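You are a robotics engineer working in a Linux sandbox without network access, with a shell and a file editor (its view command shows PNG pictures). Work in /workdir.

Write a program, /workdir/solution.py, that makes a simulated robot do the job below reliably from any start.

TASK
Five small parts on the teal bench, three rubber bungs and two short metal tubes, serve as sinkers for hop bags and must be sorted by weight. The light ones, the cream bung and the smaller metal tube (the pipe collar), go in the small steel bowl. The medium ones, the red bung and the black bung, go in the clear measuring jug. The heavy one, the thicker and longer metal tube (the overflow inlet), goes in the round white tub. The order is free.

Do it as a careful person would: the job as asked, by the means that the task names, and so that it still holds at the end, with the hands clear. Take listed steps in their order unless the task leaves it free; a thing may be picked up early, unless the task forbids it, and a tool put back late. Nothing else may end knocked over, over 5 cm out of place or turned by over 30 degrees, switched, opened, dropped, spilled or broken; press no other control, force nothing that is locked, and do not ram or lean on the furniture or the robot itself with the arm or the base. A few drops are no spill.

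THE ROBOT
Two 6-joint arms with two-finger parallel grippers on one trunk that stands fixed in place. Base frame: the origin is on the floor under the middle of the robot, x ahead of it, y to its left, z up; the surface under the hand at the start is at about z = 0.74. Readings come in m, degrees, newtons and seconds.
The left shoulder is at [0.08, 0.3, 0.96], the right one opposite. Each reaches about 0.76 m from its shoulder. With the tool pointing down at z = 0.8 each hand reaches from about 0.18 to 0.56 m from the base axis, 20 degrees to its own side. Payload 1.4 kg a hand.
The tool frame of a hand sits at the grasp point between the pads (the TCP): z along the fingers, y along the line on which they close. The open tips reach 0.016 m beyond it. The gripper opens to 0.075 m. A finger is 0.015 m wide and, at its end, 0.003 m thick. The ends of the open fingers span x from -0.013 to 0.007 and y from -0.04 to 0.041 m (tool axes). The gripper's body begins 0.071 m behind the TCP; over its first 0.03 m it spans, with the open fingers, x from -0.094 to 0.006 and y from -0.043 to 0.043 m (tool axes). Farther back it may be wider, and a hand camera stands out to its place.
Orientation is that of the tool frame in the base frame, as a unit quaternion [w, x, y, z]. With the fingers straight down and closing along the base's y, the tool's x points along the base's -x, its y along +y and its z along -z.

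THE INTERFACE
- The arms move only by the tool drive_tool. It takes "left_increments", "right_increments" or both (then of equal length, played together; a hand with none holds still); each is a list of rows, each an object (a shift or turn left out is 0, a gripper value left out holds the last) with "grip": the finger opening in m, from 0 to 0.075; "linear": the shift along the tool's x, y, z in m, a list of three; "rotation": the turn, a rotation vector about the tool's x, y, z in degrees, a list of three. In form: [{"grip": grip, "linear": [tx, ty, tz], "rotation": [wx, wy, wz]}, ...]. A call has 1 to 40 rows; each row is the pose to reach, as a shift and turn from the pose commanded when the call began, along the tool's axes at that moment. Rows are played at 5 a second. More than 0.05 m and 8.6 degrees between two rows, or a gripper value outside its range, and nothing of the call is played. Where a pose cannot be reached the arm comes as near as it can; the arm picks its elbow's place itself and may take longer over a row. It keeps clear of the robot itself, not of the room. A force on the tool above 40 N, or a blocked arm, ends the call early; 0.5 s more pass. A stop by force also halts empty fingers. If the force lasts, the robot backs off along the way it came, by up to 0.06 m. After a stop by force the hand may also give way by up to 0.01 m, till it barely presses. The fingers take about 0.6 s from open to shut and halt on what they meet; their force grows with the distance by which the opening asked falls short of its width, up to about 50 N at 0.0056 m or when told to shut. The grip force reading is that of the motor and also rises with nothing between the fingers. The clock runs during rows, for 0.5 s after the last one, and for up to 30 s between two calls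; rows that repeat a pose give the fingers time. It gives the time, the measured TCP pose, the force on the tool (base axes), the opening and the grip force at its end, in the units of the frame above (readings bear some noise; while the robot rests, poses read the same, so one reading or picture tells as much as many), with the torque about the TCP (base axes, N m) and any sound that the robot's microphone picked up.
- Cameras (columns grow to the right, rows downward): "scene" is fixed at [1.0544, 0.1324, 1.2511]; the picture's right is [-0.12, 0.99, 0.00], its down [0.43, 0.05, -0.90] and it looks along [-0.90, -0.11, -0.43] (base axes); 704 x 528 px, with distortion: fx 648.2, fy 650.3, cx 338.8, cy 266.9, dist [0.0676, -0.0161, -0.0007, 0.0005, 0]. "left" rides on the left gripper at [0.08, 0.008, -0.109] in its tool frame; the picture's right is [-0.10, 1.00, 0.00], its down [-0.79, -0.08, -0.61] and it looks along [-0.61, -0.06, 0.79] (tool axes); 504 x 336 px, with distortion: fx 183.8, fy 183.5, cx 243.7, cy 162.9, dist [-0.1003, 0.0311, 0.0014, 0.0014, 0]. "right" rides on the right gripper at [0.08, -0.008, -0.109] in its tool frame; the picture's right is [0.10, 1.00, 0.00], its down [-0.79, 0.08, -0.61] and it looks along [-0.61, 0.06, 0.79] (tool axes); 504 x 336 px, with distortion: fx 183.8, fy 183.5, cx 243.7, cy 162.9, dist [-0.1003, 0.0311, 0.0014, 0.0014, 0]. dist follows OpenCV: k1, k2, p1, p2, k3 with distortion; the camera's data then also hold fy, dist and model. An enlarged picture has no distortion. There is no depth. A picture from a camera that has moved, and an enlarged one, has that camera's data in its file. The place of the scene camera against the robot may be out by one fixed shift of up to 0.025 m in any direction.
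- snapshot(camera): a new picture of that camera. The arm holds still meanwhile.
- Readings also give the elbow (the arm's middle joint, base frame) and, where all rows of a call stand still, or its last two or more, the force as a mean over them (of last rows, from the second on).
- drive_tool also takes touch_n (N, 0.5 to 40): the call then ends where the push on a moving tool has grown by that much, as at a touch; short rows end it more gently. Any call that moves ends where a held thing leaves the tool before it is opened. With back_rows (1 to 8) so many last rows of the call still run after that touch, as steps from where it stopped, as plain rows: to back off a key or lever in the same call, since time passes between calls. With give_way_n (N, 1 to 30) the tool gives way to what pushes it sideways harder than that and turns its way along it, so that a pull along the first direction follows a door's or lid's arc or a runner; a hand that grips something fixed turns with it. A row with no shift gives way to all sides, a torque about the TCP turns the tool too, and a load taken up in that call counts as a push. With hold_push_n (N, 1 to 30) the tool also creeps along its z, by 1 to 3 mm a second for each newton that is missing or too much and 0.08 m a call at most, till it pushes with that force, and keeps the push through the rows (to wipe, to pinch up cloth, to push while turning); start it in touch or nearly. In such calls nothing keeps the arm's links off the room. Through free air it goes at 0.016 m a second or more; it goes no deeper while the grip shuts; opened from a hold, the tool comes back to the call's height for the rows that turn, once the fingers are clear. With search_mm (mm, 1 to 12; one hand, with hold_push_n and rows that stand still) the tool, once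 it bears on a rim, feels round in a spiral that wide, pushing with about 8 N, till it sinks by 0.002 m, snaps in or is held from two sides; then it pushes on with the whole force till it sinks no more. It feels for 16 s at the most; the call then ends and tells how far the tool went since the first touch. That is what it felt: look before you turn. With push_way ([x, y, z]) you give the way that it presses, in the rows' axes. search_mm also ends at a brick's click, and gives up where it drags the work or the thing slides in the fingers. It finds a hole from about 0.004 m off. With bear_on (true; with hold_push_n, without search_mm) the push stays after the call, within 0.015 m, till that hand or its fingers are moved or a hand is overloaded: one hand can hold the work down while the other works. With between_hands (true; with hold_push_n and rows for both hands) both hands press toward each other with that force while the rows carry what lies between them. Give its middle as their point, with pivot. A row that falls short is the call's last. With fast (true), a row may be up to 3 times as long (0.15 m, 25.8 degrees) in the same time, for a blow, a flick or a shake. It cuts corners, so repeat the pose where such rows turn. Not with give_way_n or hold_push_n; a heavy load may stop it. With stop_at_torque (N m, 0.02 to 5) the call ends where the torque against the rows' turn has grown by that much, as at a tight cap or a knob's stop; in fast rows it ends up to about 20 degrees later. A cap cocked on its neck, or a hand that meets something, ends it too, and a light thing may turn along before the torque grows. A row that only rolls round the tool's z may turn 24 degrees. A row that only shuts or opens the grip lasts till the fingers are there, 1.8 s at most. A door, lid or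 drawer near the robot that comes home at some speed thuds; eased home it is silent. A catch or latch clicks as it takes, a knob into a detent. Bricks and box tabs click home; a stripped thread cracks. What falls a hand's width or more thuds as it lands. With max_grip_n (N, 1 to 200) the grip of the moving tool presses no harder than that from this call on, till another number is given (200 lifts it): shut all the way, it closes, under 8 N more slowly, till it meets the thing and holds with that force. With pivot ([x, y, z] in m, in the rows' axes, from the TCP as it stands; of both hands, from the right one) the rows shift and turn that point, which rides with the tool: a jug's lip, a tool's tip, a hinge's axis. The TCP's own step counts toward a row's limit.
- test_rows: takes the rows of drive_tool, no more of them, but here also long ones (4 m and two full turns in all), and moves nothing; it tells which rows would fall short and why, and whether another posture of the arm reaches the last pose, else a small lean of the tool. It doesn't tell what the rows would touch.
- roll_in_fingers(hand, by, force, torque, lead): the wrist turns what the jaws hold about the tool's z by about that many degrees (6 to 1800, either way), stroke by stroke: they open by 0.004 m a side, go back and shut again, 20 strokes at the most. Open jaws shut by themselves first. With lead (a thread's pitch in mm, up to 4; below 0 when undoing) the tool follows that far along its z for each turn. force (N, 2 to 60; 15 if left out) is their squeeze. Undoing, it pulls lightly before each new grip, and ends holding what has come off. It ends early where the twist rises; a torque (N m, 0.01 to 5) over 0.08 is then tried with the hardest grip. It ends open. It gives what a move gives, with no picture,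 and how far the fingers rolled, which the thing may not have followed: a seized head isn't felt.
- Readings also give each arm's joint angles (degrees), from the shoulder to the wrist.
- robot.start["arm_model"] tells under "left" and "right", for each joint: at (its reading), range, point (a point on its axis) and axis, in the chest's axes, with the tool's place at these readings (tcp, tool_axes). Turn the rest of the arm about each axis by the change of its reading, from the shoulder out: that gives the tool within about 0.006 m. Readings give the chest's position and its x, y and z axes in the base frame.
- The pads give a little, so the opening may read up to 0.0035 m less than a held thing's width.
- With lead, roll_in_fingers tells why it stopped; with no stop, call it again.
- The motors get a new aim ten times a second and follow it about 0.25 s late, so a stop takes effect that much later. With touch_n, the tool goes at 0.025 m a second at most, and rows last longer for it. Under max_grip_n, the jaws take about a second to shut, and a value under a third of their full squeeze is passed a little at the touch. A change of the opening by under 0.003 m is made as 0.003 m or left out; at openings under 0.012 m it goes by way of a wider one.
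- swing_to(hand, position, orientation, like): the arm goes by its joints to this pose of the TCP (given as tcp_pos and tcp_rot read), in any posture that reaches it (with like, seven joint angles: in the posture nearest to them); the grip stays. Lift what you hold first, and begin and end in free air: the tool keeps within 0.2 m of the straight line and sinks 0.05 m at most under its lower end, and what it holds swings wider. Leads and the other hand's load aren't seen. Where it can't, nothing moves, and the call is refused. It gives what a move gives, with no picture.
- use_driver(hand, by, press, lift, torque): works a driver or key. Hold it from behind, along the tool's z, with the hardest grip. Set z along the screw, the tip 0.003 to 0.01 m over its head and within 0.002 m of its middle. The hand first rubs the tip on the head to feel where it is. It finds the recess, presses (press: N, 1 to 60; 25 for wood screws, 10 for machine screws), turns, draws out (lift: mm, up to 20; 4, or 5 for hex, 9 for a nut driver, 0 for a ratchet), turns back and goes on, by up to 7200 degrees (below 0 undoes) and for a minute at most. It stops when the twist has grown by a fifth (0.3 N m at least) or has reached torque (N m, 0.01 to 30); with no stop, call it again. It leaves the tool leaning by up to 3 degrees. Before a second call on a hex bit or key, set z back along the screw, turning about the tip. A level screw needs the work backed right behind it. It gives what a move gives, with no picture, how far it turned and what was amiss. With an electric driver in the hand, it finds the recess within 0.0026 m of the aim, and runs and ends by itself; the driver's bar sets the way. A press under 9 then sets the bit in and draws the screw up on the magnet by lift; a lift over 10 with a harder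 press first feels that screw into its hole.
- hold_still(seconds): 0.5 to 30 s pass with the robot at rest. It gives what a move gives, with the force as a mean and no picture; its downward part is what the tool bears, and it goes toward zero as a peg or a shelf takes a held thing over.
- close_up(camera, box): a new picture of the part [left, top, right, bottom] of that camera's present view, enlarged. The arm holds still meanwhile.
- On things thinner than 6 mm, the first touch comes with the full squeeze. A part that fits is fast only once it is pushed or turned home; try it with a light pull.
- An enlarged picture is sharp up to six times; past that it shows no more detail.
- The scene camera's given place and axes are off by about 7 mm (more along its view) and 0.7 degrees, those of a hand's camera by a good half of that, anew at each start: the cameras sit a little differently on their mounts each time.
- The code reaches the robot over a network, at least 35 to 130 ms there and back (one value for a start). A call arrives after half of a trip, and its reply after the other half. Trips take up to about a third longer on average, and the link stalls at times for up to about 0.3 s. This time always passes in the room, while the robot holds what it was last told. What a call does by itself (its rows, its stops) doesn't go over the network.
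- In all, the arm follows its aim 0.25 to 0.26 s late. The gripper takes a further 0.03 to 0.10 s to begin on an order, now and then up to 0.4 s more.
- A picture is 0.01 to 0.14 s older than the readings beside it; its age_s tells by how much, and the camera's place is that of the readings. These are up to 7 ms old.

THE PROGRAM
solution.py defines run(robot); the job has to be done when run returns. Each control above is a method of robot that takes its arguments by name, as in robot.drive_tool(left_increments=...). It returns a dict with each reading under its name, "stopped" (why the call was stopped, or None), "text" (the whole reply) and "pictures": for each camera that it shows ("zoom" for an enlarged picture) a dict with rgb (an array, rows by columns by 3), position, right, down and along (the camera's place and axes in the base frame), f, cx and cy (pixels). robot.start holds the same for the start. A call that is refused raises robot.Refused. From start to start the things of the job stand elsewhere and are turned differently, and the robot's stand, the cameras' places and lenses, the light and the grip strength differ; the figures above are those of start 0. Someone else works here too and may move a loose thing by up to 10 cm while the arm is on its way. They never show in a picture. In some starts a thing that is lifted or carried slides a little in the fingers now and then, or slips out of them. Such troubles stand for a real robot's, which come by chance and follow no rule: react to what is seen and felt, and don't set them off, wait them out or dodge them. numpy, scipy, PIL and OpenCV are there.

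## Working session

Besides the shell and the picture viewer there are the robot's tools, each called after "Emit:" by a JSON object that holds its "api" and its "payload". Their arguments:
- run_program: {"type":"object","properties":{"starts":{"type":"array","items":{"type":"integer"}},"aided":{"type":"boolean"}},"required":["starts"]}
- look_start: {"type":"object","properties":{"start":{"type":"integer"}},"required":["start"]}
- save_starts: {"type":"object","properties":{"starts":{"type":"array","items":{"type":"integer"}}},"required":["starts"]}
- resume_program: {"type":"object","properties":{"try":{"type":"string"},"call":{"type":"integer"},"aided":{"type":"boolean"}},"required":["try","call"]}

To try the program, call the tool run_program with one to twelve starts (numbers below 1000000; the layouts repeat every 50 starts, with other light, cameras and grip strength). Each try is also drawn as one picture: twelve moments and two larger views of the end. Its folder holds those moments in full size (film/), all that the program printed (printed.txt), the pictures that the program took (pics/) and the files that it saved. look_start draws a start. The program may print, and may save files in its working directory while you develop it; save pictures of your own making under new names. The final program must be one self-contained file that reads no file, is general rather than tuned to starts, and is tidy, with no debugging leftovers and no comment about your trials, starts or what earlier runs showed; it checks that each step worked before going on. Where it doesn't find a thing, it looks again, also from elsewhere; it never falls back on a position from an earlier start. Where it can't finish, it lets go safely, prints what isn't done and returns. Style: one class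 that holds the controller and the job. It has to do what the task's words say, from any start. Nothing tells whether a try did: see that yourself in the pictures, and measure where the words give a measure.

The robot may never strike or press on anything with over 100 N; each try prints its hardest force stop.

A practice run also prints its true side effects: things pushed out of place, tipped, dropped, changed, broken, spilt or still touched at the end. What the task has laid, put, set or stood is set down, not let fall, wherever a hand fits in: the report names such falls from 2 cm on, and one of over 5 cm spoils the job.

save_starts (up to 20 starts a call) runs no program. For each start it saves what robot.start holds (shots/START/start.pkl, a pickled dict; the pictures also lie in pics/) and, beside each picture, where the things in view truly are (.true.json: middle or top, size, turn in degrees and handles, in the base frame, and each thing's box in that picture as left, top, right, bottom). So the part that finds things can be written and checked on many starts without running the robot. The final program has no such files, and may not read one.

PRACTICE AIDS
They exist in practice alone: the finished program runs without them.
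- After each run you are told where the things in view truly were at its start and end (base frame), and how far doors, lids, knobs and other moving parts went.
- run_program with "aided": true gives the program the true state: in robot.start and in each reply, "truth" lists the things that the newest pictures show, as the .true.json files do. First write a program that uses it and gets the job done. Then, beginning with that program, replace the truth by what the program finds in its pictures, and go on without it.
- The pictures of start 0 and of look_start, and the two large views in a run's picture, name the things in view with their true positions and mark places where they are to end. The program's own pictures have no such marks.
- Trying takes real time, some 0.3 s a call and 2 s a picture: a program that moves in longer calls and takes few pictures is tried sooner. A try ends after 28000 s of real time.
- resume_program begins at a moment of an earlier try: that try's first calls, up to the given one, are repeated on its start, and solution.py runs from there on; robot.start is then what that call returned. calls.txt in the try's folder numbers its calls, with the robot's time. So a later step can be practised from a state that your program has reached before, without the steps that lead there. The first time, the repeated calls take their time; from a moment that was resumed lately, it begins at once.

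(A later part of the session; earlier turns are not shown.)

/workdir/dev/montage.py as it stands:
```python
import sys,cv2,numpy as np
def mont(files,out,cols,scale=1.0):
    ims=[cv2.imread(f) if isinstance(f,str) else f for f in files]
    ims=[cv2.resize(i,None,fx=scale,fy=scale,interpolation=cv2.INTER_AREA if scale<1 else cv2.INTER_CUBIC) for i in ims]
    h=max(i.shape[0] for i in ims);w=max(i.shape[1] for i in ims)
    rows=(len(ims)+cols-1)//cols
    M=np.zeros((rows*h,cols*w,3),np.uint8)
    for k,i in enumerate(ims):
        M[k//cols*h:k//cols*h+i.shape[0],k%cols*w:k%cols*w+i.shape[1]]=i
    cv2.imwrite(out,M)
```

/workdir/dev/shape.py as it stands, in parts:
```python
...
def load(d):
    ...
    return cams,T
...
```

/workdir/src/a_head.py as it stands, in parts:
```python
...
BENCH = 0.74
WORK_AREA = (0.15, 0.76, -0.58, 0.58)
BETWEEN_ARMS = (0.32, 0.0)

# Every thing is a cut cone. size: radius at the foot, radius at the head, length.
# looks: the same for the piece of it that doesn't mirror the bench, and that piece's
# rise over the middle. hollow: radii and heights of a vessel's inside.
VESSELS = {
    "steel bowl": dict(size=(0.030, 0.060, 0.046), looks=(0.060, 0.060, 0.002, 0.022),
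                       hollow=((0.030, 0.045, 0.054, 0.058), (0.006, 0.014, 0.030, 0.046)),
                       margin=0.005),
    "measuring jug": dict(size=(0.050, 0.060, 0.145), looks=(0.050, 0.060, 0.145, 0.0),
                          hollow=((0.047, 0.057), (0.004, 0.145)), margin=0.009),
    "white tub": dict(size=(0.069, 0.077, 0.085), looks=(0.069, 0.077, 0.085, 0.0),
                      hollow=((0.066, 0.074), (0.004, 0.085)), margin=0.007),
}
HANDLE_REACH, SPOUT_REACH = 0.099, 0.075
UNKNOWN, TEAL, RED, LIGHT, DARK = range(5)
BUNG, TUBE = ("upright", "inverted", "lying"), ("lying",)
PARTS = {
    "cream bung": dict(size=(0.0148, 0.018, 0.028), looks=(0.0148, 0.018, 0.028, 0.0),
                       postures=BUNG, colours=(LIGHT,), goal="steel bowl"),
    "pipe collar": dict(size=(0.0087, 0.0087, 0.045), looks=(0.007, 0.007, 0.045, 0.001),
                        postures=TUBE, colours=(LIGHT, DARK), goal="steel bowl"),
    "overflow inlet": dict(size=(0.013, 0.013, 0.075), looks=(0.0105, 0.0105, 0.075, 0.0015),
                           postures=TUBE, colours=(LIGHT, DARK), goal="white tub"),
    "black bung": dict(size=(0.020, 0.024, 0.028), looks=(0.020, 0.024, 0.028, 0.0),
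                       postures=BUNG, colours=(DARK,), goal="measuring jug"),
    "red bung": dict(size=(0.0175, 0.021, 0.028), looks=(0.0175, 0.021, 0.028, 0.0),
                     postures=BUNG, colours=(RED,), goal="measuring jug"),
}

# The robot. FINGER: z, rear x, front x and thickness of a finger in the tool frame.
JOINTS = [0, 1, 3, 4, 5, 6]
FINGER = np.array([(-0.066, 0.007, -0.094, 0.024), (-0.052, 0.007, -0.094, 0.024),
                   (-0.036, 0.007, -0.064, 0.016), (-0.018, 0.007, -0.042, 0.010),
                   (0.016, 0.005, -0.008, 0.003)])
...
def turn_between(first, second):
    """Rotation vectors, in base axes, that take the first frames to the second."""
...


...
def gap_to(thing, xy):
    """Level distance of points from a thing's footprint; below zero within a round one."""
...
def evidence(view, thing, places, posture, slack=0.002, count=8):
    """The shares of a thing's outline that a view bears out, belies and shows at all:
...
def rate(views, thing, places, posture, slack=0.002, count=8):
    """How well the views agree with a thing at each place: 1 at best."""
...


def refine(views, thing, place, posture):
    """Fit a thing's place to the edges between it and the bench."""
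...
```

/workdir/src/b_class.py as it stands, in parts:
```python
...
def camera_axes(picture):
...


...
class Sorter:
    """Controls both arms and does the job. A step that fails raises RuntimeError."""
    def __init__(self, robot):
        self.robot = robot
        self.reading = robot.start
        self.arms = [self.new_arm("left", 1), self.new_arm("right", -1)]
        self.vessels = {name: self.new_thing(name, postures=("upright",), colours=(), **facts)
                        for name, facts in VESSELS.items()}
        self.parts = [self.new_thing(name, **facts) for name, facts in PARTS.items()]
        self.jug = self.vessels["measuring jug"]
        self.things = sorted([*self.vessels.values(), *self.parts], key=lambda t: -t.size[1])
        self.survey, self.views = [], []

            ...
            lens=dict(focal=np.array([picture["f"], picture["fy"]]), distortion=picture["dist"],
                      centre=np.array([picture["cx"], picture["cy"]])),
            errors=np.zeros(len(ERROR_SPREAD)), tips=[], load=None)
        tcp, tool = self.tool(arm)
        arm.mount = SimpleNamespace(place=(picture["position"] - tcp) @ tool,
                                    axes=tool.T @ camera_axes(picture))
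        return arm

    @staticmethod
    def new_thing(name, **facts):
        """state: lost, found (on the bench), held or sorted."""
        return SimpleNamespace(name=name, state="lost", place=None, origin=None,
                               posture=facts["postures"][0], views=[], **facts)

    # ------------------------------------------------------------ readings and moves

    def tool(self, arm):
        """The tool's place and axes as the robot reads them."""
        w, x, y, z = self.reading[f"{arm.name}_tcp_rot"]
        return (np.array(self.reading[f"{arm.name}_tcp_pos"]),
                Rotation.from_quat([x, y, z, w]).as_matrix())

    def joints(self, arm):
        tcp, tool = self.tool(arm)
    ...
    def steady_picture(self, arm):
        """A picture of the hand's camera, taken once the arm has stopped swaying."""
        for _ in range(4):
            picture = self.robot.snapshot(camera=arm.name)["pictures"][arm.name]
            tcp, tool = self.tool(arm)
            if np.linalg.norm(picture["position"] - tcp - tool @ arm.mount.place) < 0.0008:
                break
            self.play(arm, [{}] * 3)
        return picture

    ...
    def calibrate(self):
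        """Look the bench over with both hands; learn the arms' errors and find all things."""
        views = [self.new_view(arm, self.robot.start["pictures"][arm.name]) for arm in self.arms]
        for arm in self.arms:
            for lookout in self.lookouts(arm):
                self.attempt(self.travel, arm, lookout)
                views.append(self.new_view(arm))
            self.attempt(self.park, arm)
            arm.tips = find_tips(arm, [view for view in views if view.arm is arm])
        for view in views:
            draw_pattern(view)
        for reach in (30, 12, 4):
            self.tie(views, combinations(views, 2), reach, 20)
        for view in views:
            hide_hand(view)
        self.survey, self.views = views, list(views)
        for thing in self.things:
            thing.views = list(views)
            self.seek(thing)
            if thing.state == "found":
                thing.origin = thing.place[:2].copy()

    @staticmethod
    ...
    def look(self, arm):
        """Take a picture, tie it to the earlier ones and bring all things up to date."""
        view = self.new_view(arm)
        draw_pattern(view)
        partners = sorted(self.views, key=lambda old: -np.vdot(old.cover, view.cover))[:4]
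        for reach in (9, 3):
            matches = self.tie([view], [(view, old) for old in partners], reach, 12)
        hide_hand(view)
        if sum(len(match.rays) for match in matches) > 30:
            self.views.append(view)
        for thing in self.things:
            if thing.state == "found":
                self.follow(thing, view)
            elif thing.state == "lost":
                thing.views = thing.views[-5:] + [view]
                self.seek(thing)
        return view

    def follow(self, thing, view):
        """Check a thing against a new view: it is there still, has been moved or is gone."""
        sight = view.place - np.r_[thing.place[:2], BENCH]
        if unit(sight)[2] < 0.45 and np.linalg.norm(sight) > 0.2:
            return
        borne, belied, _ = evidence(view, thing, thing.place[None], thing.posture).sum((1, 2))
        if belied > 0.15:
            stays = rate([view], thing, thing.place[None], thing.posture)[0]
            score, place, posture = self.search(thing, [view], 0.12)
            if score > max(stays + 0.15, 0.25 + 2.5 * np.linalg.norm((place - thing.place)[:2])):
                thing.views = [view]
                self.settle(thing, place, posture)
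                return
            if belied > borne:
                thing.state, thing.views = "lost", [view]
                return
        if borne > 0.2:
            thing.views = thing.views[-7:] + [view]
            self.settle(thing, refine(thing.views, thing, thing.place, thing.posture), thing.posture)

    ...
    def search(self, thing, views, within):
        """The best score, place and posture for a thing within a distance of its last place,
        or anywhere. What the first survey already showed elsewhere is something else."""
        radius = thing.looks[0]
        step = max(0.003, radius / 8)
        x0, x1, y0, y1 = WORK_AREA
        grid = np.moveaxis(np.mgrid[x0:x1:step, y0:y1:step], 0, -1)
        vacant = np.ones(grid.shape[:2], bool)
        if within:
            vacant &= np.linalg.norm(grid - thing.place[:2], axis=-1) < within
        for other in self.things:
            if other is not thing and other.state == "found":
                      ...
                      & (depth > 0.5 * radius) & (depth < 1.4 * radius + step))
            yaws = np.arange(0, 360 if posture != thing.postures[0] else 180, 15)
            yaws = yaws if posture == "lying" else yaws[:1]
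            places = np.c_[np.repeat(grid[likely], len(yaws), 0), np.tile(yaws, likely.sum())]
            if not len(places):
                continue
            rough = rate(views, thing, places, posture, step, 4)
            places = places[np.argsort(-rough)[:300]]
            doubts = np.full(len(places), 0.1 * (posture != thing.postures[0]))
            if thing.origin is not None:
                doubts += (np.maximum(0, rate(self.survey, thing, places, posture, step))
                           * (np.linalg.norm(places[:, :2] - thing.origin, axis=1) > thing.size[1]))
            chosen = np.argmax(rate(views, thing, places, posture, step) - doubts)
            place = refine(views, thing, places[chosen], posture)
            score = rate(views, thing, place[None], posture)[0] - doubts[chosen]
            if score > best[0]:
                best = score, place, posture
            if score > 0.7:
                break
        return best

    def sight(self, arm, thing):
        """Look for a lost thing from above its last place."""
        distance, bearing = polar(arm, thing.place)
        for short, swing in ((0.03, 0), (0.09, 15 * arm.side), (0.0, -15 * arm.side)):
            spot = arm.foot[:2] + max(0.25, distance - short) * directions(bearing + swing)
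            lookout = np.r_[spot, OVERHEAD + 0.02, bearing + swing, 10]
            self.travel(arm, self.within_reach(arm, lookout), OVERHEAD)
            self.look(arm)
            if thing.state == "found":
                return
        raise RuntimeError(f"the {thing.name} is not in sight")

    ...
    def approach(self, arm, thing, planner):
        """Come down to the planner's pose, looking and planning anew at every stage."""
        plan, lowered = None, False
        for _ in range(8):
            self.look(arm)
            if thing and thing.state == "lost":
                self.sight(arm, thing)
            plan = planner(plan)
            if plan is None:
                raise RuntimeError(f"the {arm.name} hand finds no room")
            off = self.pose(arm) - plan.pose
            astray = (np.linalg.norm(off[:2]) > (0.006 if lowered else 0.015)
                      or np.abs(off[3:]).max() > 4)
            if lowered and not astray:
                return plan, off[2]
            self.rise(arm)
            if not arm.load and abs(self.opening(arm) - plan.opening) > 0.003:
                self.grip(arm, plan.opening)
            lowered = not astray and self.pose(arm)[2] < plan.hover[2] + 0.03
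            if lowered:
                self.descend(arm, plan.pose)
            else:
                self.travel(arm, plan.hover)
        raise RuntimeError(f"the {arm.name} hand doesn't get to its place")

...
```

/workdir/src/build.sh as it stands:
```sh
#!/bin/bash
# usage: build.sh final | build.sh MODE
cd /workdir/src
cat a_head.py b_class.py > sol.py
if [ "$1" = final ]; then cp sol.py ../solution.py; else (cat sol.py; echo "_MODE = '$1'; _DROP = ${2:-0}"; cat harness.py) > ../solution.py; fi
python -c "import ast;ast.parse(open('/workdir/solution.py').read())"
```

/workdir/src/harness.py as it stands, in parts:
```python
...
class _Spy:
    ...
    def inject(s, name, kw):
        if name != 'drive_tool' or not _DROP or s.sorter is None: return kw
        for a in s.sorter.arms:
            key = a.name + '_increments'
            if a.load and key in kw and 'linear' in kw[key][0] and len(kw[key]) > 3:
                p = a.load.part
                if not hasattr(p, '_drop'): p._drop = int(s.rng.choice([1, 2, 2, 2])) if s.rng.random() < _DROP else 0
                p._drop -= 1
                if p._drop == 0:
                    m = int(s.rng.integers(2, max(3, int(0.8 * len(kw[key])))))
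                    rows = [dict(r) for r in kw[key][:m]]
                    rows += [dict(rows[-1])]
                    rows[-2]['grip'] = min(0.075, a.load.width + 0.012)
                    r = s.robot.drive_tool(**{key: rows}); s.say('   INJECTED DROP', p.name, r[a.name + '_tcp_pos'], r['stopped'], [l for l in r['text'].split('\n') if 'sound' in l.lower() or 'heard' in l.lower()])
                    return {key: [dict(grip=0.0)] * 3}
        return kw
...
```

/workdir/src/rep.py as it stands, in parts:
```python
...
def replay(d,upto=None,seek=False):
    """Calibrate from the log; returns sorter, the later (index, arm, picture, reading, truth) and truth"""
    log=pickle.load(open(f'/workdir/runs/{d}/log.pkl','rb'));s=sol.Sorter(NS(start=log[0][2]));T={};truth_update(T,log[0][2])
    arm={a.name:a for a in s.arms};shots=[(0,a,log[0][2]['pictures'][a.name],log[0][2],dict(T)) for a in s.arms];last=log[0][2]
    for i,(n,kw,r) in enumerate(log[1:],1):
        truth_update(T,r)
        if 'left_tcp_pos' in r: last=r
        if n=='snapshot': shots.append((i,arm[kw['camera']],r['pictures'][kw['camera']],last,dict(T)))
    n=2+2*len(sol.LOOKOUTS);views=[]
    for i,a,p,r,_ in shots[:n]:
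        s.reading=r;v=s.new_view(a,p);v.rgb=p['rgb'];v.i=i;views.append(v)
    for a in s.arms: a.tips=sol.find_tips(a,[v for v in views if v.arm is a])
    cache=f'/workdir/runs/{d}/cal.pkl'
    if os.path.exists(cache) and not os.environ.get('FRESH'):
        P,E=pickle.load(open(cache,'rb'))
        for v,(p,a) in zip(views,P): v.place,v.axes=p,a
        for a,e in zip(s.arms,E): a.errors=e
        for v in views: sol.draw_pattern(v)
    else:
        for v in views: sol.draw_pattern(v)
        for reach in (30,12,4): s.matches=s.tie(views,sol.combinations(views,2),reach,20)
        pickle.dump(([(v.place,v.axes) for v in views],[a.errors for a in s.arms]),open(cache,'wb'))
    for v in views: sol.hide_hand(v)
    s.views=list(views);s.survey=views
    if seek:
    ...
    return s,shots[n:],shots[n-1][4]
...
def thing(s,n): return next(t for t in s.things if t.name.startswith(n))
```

```bash
cd /workdir/src; cat ev.py; cat moves.py; sed -n '/\[204/,/\[279/p' ../runs/013_start2/trace.txt | cut -c1-170 | head -40
```

```text
from rep import *
for d in sys.argv[1:]:
    s,later,T=replay(d,seek=True)
    F=[t for t in s.things if t.state=='found']
    z=lambda p:p[0]+1j*p[1]
    a=np.array([z(t.place) for t in F]);b=np.array([z(T[t.name]) for t in F]);w=np.array([t is not s.jug for t in F])
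    k=np.polyfit(b[w],a[w],1);res=(a-np.polyval(k,b))*1000
    print(d,'scale %.4f yaw %.2f shift'%(abs(k[0]),np.degrees(np.angle(k[0]))),np.round((a-b)[w].mean()*1000,1),'lost',[t.name for t in s.things if t.state!='found'],
      'handle',T['measuring jug'][3],(np.flatnonzero(s.jug.handle==0)*5+180)%360-180,'tips',[len(a.tips) for a in s.arms])
    o=[]
    for t,r in zip(F,res):
        E=np.array([sol.evidence(v,t,t.place[None],t.posture).sum((1,2)) for v in s.views]);sc=sol.rate(s.views,t,t.place[None],t.posture)[0]
        ghost=NS(**vars(t));ghost.origin=None;f=s.search(ghost,s.views,None);ghost.origin=t.origin
        f1=max(s.search(ghost,[v],None)[0] for v in s.views[2::3])
        o.append(f'{t.name[:5]}:{abs(r):.1f}mm {sc:.2f}/{f[0]:.2f}/{f1:.2f} b{E[:,1].max():.2f}'+('' if t.posture==t.postures[0] else t.posture))
    print('   ',' | '.join(o),flush=True)
import sys,re,numpy as np
L=open(sys.argv[1]+'/trace.txt').read().split('\n')
for k,l in enumerate(L):
    m=re.search(r'truth (.*?) (\[.*?\]) -> (\[.*?\])',l)
    if m:
        a,b=np.array(eval(m[2])),np.array(eval(m[3]));d=np.linalg.norm(a-b)
        rel=any('grip 0.0' in x and '0.000 ->' not in x and x[:5]==l[:5] for x in L[k:k+5])
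        if (d>0.006 and not rel) or (rel and a[2]-b[2]>0.019 and 'red' not in m[1] and 'black' not in m[1]) or (d>0.003 and m[1] in('steel bowl','measuring jug','white tub')): print(l[:130])
    m=re.search(r'in hand (.*?) \[(.*?)\]',l)
    if m and np.linalg.norm([float(x) for x in m[2].split()])>6: print(l[:130])
    m=re.search(r'descend off \[(.*?)\]',l)
    if m and np.linalg.norm([float(x) for x in m[1].split()][:3])>3.5: print(l[:130])
[204 t= 255.8]       in hand overflow inlet [ 38.   7. 122.] w 0.0 [0.342, -0.215, 0.753] 90
[204 t= 255.8] !! sort RuntimeError('the overflow inlet slipped out of the fingers')
[207 t= 258.2] search overflow inlet views 1 within 0.12 score 0.83 [ 0.342 -0.215 -1.341] lying (0.1s)
[207 t= 258.2] look r [ 0.358 -0.3    0.951 -0.062  0.205] stray 0.8mm 0.13 tied | white*+1,-3 steel.+1,-1 measu*+1,-1 black*-0,-1 red*+1,-2 overf*-0,+0 (0.7s)
[207 t= 258.2] choose_arm === overflow inlet [ 0.342 -0.215 -1.341] lying right pitch 15 (0.1s)
[208 t= 261.2] grip 0.075 -> 0.0749 0.0N (0.0s)
[218 t= 269.7] look r [ 0.335 -0.215  0.929 -1.303 37.172] stray 0.4mm 0.12 tied | white*+1,-3 steel.+1,-1 measu*+2,-1 black.-0,-1 red*+1,-1 overf*-0,+0 (0.4s)
[219 t= 269.7] plan_grasp [ 0.334 -0.214  0.759 -1.377 38.   ] hover 0.842 open 0.052 cost 1.7 (0.0s)
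[220 t= 272.1] grip 0.052 -> 0.0523 0.1N (0.0s)
[225 t= 275.6] look r [ 0.334 -0.213  0.845 -1.131 38.038] stray 0.7mm 0.07 tied | white*+1,-3 steel.+1,-1 measu.+2,-1 black*-0,-0 red*+1,-1 overf*+0,+0 (0.4s)
[226 t= 275.6] plan_grasp [ 0.334 -0.215  0.759 -0.819 38.   ] hover 0.842 open 0.052 cost 1.8 (0.0s)
[233 t= 283.8] descend off [-0.1  0.2  0.6 -0.1  0.3] F [0.6, -0.2, 2.3] elbow 157.8 (0.0s)
[241 t= 289.2] look r [ 0.333 -0.215  0.76  -1.104 38.31 ] stray 0.9mm 0.12 tied | white.+1,-3 steel.+1,-1 measu.+2,-1 black*+0,-0 red.+1,-1 overf*+0,+0 (0.3s)
[242 t= 289.2] plan_grasp [ 0.334 -0.215  0.759  0.333 38.   ] hover 0.842 open 0.052 cost 1.8 (0.0s)
[243 t= 292.0] grip 0.000 -> 0.0261 27.9N (0.0s)
[244 t= 294.4]       in hand overflow inlet [ 1. -0.  0.] w 0.0261 [0.336, -0.218, 0.83] 91
[252 t= 299.9] look r [ 0.327 -0.218  0.837 -0.972 36.975] stray 0.3mm 0.13 tied | white*+1,-3 steel.+1,-1 measu.+2,-1 black*+0,-0 red*+1,-1 (0.4s)
[253 t= 299.9] plan_release [ 0.443 -0.304  0.769  0.    35.   ] hover 0.884 open 0.037 cost 76.3 (0.3s)
[263 t= 309.3] look r [ 0.443 -0.304  0.888 -0.349 35.765] stray 0.6mm 0.15 tied | white*+2,-3 steel.+1,-1 measu*+1,-1 black.+0,-0 red*+1,-0 (0.4s)
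[264 t= 309.3] plan_release [ 0.444 -0.304  0.769  0.    35.   ] hover 0.884 open 0.037 cost 76.4 (0.3s)
[275 t= 321.3] descend off [ 0.5  0.7  0.6  0.2 -0.1] F [0.9, 0.4, 0.5] elbow 132.3 (0.1s)
[276 t= 321.3] look r [ 0.444 -0.303  0.769  0.152 34.918] stray 0.6mm 0.11 tied | white*+2,-3 steel.+1,-1 measu.+1,-1 black.+0,-0 red.+1,-0 (0.3s)
[277 t= 321.3] plan_release [ 0.444 -0.304  0.769  0.    35.   ] hover 0.884 open 0.037 cost 76.3 (0.3s)
[278 t= 323.4] grip 0.000 -> 0.0261 27.4N (0.0s)
[279 t= 324.9]       truth overflow inlet [0.453, -0.302, 0.762] -> [0.453, -0.302, 0.757] -89.0 90
```

```bash
cd /workdir/src; export OMP_NUM_THREADS=1 OPENBLAS_NUM_THREADS=1
cat > /tmp/t3.py <<'E'
import sys;sys.path.insert(0,'/workdir/src')
from rep import *
for d in sys.argv[1:]:
    log=pickle.load(open(f'{d}/log.pkl','rb'));s=sol.Sorter(NS(start=log[0][2]))
    for a in s.arms:
        D=[];Q=[]
        for n,kw,r in log:
            if 'left_tcp_pos' in r: s.reading=r
            if n=='snapshot' and kw['camera']==a.name:
                p=r['pictures'][a.name];tcp,tool=s.tool(a)
                D.append((p['position']-tcp)@tool-a.mount.place);Q.append(np.degrees(sol.turn_between(a.mount.axes,tool.T@sol.camera_axes(p))))
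        D=np.array(D)*1000;Q=np.array(Q)
        print(d[-11:],a.name[0],len(D),'mount',(a.mount.place*1000).round(1),'med',np.median(D,0).round(2),'sd',D.std(0).round(2),'rot',np.median(Q,0).round(2),'n>0.8',(np.linalg.norm(D,axis=1)>0.8).sum())
E
python /tmp/t3.py ../runs/013* ../runs/012_start{1,17,20,24}
```

```text
/013_start0 l 115 mount [  80.3    7.8 -109.8] med [-0.44 -0.2   0.05] sd [0.25 0.22 0.17] rot [-0.    0.03  0.02] n>0.8 20
/013_start0 r 29 mount [  80.7   -8.2 -108.6] med [ 0.31  0.33 -0.48] sd [0.23 0.39 0.38] rot [ 0.12 -0.01 -0.02] n>0.8 14
013_start19 l 30 mount [  80.3    8.1 -109.8] med [-0.41 -0.03  0.28] sd [0.24 0.17 0.25] rot [0.01 0.07 0.  ] n>0.8 8
013_start19 r 45 mount [  79.6   -8.  -108.5] med [ 0.34 -0.24 -0.18] sd [0.22 0.26 0.15] rot [-0.01  0.06 -0.05] n>0.8 7
/013_start2 l 30 mount [  80.2    8.3 -109.7] med [-0.   -0.31 -0.11] sd [0.22 0.2  0.16] rot [ 0.   -0.03 -0.03] n>0.8 0
/013_start2 r 92 mount [  79.8   -7.1 -108.4] med [ 0.39 -0.75  0.26] sd [0.36 0.35 0.18] rot [ 0.01 -0.   -0.05] n>0.8 74
/013_start6 l 50 mount [  80.1    8.1 -109.6] med [ 0.11 -0.28 -0.08] sd [0.2  0.21 0.19] rot [-0.03  0.01  0.  ] n>0.8 0
/013_start6 r 16 mount [  80.2   -7.3 -108.9] med [-0.09 -0.01  0.17] sd [0.3  0.18 0.16] rot [-0.04 -0.04  0.01] n>0.8 0
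/012_start1 l 20 mount [  79.9    7.6 -109.9] med [-0.07  0.32  0.28] sd [0.11 0.18 0.16] rot [-0.08 -0.04 -0.03] n>0.8 0
/012_start1 r 45 mount [  80.1   -8.1 -108.4] med [ 0.44 -0.21 -0.52] sd [0.37 0.24 0.25] rot [-0.08  0.11 -0.04] n>0.8 24
012_start17 l 62 mount [  79.9    7.5 -109.3] med [-0.71  0.17  0.23] sd [0.23 0.25 0.16] rot [ 0.1   0.04 -0.06] n>0.8 37
012_start17 r 25 mount [  80.7   -7.9 -108.4] med [ 0.32  0.01 -0.6 ] sd [0.3  0.3  0.25] rot [0.01 0.06 0.03] n>0.8 15
012_start20 l 34 mount [  80.     7.9 -109.6] med [ 0.09  0.2  -0.03] sd [0.18 0.22 0.14] rot [ 0.1 -0.1 -0.1] n>0.8 0
012_start20 r 22 mount [  79.9   -8.  -108.3] med [ 0.55 -0.2   0.45] sd [0.21 0.31 0.22] rot [-0.03 -0.13  0.06] n>0.8 11
012_start24 l 35 mount [  80.2    7.5 -109.7] med [-0.29  0.1   0.05] sd [0.2  0.19 0.23] rot [0.02 0.02 0.02] n>0.8 1
012_start24 r 18 mount [  80.7   -7.9 -108.5] med [ 0.26  0.05 -0.34] sd [0.28 0.55 0.16] rot [0.02 0.04 0.09] n>0.8 6
```

```bash
cd /workdir/src; export OMP_NUM_THREADS=1 OPENBLAS_NUM_THREADS=1
python - <<'E'
p='b_class.py';s=open(p).read()
def rep(a,b,n=1):
    global s
    assert s.count(a)==n,(a,s.count(a))
    s=s.replace(a,b)
rep('tool @ arm.mount.place) < 0.0008:','tool @ arm.mount.place) < 0.0015:')
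rep('''        for thing in self.things:
            if thing.state == "found":
                self.follow(thing, view)
''','''        for thing in self.things:
            if thing.shiny and view.place[2] < BENCH + 0.085:
                continue
            if thing.state == "found":
                self.follow(thing, view)
''')
rep('''        """Take a picture, tie it to the earlier ones and bring all things up to date."""''',
'''        """Take a picture, tie it to the earlier ones and bring all things up to date.
        Shiny things seen from low down mirror the bench, so such a view tells nothing of them."""''')
rep('''            if score > max(stays + 0.15, 0.25 + 2.5 * np.linalg.norm((place - thing.place)[:2])):
''','''            moved = np.linalg.norm(place[:2] - thing.place[:2])
            if score > max(stays + 0.15, min(0.5, 0.25 + 25 * moved)):
''')
rep('''                thing.state, thing.views = "lost", [view]
''','''                thing.state, thing.views = "lost", []
''')
rep('''        return SimpleNamespace(name=name, state="lost", place=None, origin=None,
                               posture=facts["postures"][0], views=[], **facts)''',
'''        return SimpleNamespace(name=name, state="lost", place=None, origin=None, views=[],
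                               posture=facts["postures"][0], shiny=facts["looks"] != (
                                   *facts["size"], 0), **facts)''')
rep('''        plan, lowered = None, False
        for _ in range(8):
            self.look(arm)
            if thing and thing.state == "lost":
                self.sight(arm, thing)
''','''        plan, lowered, missed = None, False, np.inf
        for _ in range(8):
            self.look(arm)
            if thing and thing.state == "lost":
                if np.linalg.norm(thing.place[:2] - missed) < 0.005:
                    thing.state = "found"  # It was missed here before, and yet was there.
                else:
                    missed = thing.place[:2].copy()
                    self.sight(arm, thing)
''')
open(p,'w').write(s)
p='rep.py';s=open(p).read()
rep('''        if n=='snapshot': shots''','''        if n=='snapshot' and not (i+2<len(log) and log[i+1][0]=='drive_tool' and list(log[i+1][1].values())[0]==[{}]*3 and log[i+2][0]=='snapshot'): shots''')
open(p,'w').write(s)
E
./build.sh work 0.6
cat > ev2.py <<'E'
from rep import *
def doubts(s,t,place,posture):
    b,l,sh=sum(sol.evidence(v,t,place[None],posture,0.003) for v in s.survey).sum((2,),keepdims=False)[:,0]
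    return max(0,sol.rate(s.survey,t,place[None],posture,0.003)[0]),b/(sh+0.2),1-l/(sh+0.2)
for d in sys.argv[1:]:
    s,later,T0=replay(d,seek=True)
    for t in s.things: t.state='x'
    V=[]
    for i,a,p,r,T in later:
        s.reading=r;s.steady_picture=lambda arm:p;v=s.look(a);v.i=i;v.T=T;V.append(v)
    for t in s.vessels.values(): t.state='found'
    print(d)
    for t in s.parts:
        o=[]
        for views in (V[-6:-3],V[-3:],V[-6:]):
            sc,pl,po=s.search(t,views,None)
            if pl is not None and sc>0.3: o.append('%.2f (%.2f,%.2f) d %.2f %.2f %.2f'%(sc,*pl[:2],*doubts(s,t,pl,po)))
        seen=set()
        for v in V:
            c=v.T[t.name]
            if np.linalg.norm(c[:2]-t.origin)>0.03 and c[2]<0.765 and min(sol.gap_to(x,c[:2]) for x in s.vessels.values())>0 and tuple(c[:2].round(2)) not in seen:
                t.place=np.r_[c[:2],0];sc,pl,po=s.search(t,[v],0.02)
                if sc>0.45: seen.add(tuple(c[:2].round(2)));o.append('TRUE %.2f (%.2f,%.2f) d %.2f %.2f %.2f'%(sc,*pl[:2],*doubts(s,t,pl,po)))
        print('  ',t.name[:5],' | '.join(o),flush=True)
E
(python ev2.py 013_start2 013_start6 > /tmp/o1.txt 2>&1 &  python ev2.py 013_start19 013_start0 > /tmp/o2.txt 2>&1; wait); cat /tmp/o1.txt /tmp/o2.txt
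```

```text
013_start2
   cream 0.33 (0.73,0.18) d 0.00 0.06 0.35 | 0.33 (0.67,0.05) d 0.00 0.18 0.84 | TRUE 0.72 (0.29,0.12) d 0.00 0.00 -0.04 | TRUE 0.83 (0.37,0.19) d 0.00 0.00 0.03
   pipe  0.54 (0.47,-0.51) d 0.69 0.81 0.99 | 0.54 (0.47,-0.51) d 0.71 0.82 0.99
   overf 0.40 (0.69,-0.41) d 0.00 0.19 0.46 | 0.59 (0.66,-0.54) d 0.00 0.35 0.52 | TRUE 0.83 (0.34,-0.21) d 0.00 0.00 0.10
   black 0.34 (0.72,-0.58) d 0.00 0.26 0.80 | 0.47 (0.73,-0.58) d 0.00 0.26 0.80
   red b 
013_start6
   cream 0.45 (0.66,0.22) d 0.14 0.31 0.89 | 0.34 (0.16,0.13) d 0.36 0.36 1.00
   pipe  0.62 (0.62,-0.49) d 0.00 0.26 0.60 | 0.53 (0.63,-0.49) d 0.00 0.30 0.68 | TRUE 0.83 (0.34,0.29) d 0.00 0.00 0.04
   overf 0.39 (0.47,-0.53) d 0.00 0.48 0.59 | 0.51 (0.69,0.07) d 0.21 0.51 0.95 | 0.50 (0.66,-0.50) d 0.00 0.35 0.43
   black 0.31 (0.16,-0.10) d 0.00 0.02 1.00 | 0.37 (0.16,-0.08) d 0.00 0.04 1.00 | 0.40 (0.16,-0.08) d 0.00 0.01 1.00 | TRUE 0.63 (0.38,-0.02) d 0.00 0.00 -0.00
   red b 
013_start19
   cream 0.46 (0.71,0.12) d 0.11 0.30 0.87
   pipe  0.49 (0.52,-0.56) d 0.73 0.82 1.00 | 0.53 (0.60,-0.05) d 0.00 0.11 0.63 | 0.49 (0.52,-0.56) d 0.73 0.82 1.00
   overf 0.50 (0.76,0.36) d 0.00 0.30 0.81 | 0.44 (0.70,-0.55) d 0.00 0.28 0.58
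   black 0.34 (0.71,0.12) d 0.13 0.32 0.87
   red b TRUE 0.73 (0.31,-0.24) d 0.00 0.05 0.34
013_start0
   cream 0.36 (0.67,0.22) d 0.14 0.15 0.99 | 0.49 (0.68,0.10) d 0.00 0.05 0.79 | 0.36 (0.67,0.22) d 0.15 0.15 1.00
   pipe  0.31 (0.68,0.23) d 0.37 0.49 1.00 | 0.94 (0.36,0.34) d 0.00 0.00 0.04 | 0.40 (0.36,0.34) d 0.00 0.00 0.04 | TRUE 0.83 (0.36,0.34) d 0.00 0.00 0.04
   overf 0.58 (0.57,0.11) d 0.00 0.04 0.75 | 0.40 (0.69,0.22) d 0.00 0.19 0.97 | TRUE 0.83 (0.34,-0.14) d 0.00 0.25 0.43
   black 
   red b 0.68 (0.78,-0.37) d 0.24 0.51 0.93 | 0.38 (0.79,-0.39) d 0.41 0.45 0.98
```

```bash
cd /workdir/src; export OMP_NUM_THREADS=1 OPENBLAS_NUM_THREADS=1
python - <<'E'
p='b_class.py';s=open(p).read()
def rep(a,b,n=1):
    global s
    assert s.count(a)==n,(a,s.count(a))
    s=s.replace(a,b)
rep('''            doubts = np.full(len(places), 0.1 * (posture != thing.postures[0]))
            if thing.origin is not None:
                doubts += (np.maximum(0, rate(self.survey, thing, places, posture, step))
                           * (np.linalg.norm(places[:, :2] - thing.origin, axis=1) > thing.size[1]))
            chosen = np.argmax(rate(views, thing, places, posture, step) - doubts)
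            place = refine(views, thing, places[chosen], posture)
            score = rate(views, thing, place[None], posture)[0] - doubts[chosen]
''','''            scores = rate(views, thing, places, posture, step) - self.doubt(thing, places, posture)
            place = refine(views, thing, places[scores.argmax()], posture)
            (score,) = (rate(views, thing, place[None], posture)
                        - self.doubt(thing, place[None], posture))
''')
rep('''        """The best score, place and posture for a thing within a distance of its last place,
        or anywhere. What the first survey already showed elsewhere is something else."""
''','''        """The best score, place and posture for a thing within a distance of its last place,
        or anywhere."""
''')
rep('''    def sight(self, arm, thing):''','''    def doubt(self, thing, places, posture):
        """What speaks against these places: an odd posture, or that the first survey already
        showed something else there."""
        odd = 0.1 * (posture != thing.postures[0])
        if thing.origin is None:
            return odd
        _, bare, shown = sum(evidence(view, thing, places, posture) for view in self.survey).sum(-1)
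        taken = np.maximum(0, 1 - bare / (shown + 0.2))
        for known in self.parts if thing.colours else [thing]:
            if known.origin is not None:
                span = max(known.size[2], 2 * known.size[1]) if thing.colours else 0.1
                taken *= np.linalg.norm(places[:, :2] - known.origin, axis=1) > span
        return odd + 0.6 * taken

    def sight(self, arm, thing):''')
open(p,'w').write(s)
E
./build.sh work 0.6
sed -i 's/if pl is not None and sc>0.3/if pl is not None and sc>0.2/' ev2.py
(python ev2.py 013_start2 013_start6 > /tmp/o1.txt 2>&1 &  python ev2.py 013_start19 013_start0 > /tmp/o2.txt 2>&1; wait); cat /tmp/o1.txt /tmp/o2.txt
```

```text
013_start2
   cream TRUE 0.72 (0.29,0.12) d 0.00 0.00 -0.04 | TRUE 0.82 (0.37,0.19) d 0.00 0.00 0.03
   pipe  0.25 (0.45,-0.16) d 0.00 0.03 0.14
   overf 0.26 (0.66,-0.54) d 0.00 0.35 0.52 | TRUE 0.83 (0.34,-0.21) d 0.00 0.00 0.10
   black 
   red b 
013_start6
   cream 
   pipe  TRUE 0.83 (0.34,0.29) d 0.00 0.00 0.04
   overf 0.30 (0.16,-0.10) d 0.00 0.09 1.00 | 0.36 (0.16,-0.06) d 0.00 0.22 1.00 | 0.43 (0.16,-0.06) d 0.03 0.27 1.00
   black 0.31 (0.16,-0.10) d 0.00 0.02 1.00 | 0.37 (0.16,-0.08) d 0.00 0.04 1.00 | 0.40 (0.16,-0.08) d 0.00 0.01 1.00 | TRUE 0.63 (0.38,-0.02) d 0.00 0.00 -0.00
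   red b 
013_start19
   cream 
   pipe  
   overf 
   black 
   red b TRUE 0.73 (0.31,-0.24) d 0.00 0.05 0.34
013_start0
   cream 
   pipe  0.92 (0.36,0.34) d 0.00 0.00 0.04 | 0.37 (0.36,0.34) d 0.00 0.00 0.04 | TRUE 0.81 (0.36,0.34) d 0.00 0.00 0.04
   overf TRUE 0.83 (0.34,-0.14) d 0.00 0.25 0.43
   black 
   red b 0.21 (0.78,-0.37) d 0.07 0.35 0.81
```

```bash
cd /workdir/src; export OMP_NUM_THREADS=1 OPENBLAS_NUM_THREADS=1
python - <<'E'
p='b_class.py';s=open(p).read()
def rep(a,b,n=1):
    global s
    assert s.count(a)==n,(a,s.count(a))
    s=s.replace(a,b)
rep('''        for known in self.parts if thing.colours else [thing]:
            if known.origin is not None:
                span = max(known.size[2], 2 * known.size[1]) if thing.colours else 0.1
''','''        for known in [thing, *self.parts]:
            if known.origin is not None:
                span = max(known.size[2], 2 * known.size[1])
''')
i=s.index('    @staticmethod\n    def new_thing');j=s.index('    # ------------------------------------------------------------ readings and moves')
s=s[:i]+'''    @staticmethod
    def new_thing(name, size, looks=None, postures=("upright",), colours=(), **facts):
        """A vessel or part. Its state is lost, found (on the bench), held or sorted."""
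        return SimpleNamespace(name=name, size=size, looks=looks or (*size, 0), shiny=bool(looks),
                               postures=postures, posture=postures[0], colours=colours,
                               state="lost", place=None, origin=None, views=[], **facts)

'''+s[j:]
rep('''        self.vessels = {name: self.new_thing(name, postures=("upright",), colours=(), **facts)
                        for name, facts in VESSELS.items()}
''','''        self.vessels = {name: self.new_thing(name, **facts) for name, facts in VESSELS.items()}
''')
open(p,'w').write(s)
p='a_head.py';s=open(p).read()
rep('WORK_AREA = (0.15,','WORK_AREA = (0.168,')
i=s.index('# Every thing is a cut cone');j=s.index('# The robot. FINGER')
s=s[:i]+'''# Every thing is a cut cone. size: radius at the foot, radius at the head, length.
# looks, for shiny things: the same for the piece that doesn't mirror the bench, and that
# piece's rise over the middle. hollow: radii and heights of a vessel's inside.
VESSELS = {
    "steel bowl": dict(size=(0.030, 0.060, 0.046), looks=(0.060, 0.060, 0.002, 0.022),
                       hollow=((0.030, 0.045, 0.054, 0.058), (0.006, 0.014, 0.030, 0.046)),
                       margin=0.005),
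    "measuring jug": dict(size=(0.050, 0.060, 0.145), hollow=((0.047, 0.057), (0.004, 0.145)),
                          margin=0.009),
    "white tub": dict(size=(0.069, 0.077, 0.085), hollow=((0.066, 0.074), (0.004, 0.085)),
                      margin=0.007),
}
HANDLE_REACH, SPOUT_REACH = 0.099, 0.075
UNKNOWN, TEAL, RED, LIGHT, DARK = range(5)
BUNG, TUBE = ("upright", "inverted", "lying"), ("lying",)
PARTS = {
    "cream bung": dict(size=(0.0148, 0.018, 0.028), postures=BUNG, colours=(LIGHT,),
                       goal="steel bowl"),
    "pipe collar": dict(size=(0.0087, 0.0087, 0.045), looks=(0.007, 0.007, 0.045, 0.001),
                        postures=TUBE, colours=(LIGHT, DARK), goal="steel bowl"),
    "overflow inlet": dict(size=(0.013, 0.013, 0.075), looks=(0.0105, 0.0105, 0.075, 0.0015),
                           postures=TUBE, colours=(LIGHT, DARK), goal="white tub"),
    "black bung": dict(size=(0.020, 0.024, 0.028), postures=BUNG, colours=(DARK,),
                       goal="measuring jug"),
    "red bung": dict(size=(0.0175, 0.021, 0.028), postures=BUNG, colours=(RED,),
                     goal="measuring jug"),
}

'''+s[j:]
open(p,'w').write(s)
p='harness.py';s=open(p).read()
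rep("int(s.rng.choice([1, 2, 2, 2]))","int(s.rng.choice([2, 2, 2, 2]))")
rep("m = int(s.rng.integers(2, max(3, int(0.8 * len(kw[key])))))","m = int(s.rng.integers(max(2, int(0.25 * len(kw[key]))), max(3, int(0.7 * len(kw[key])))))")
open(p,'w').write(s)
E
./build.sh work 0.8
```

```text
(no output)
```

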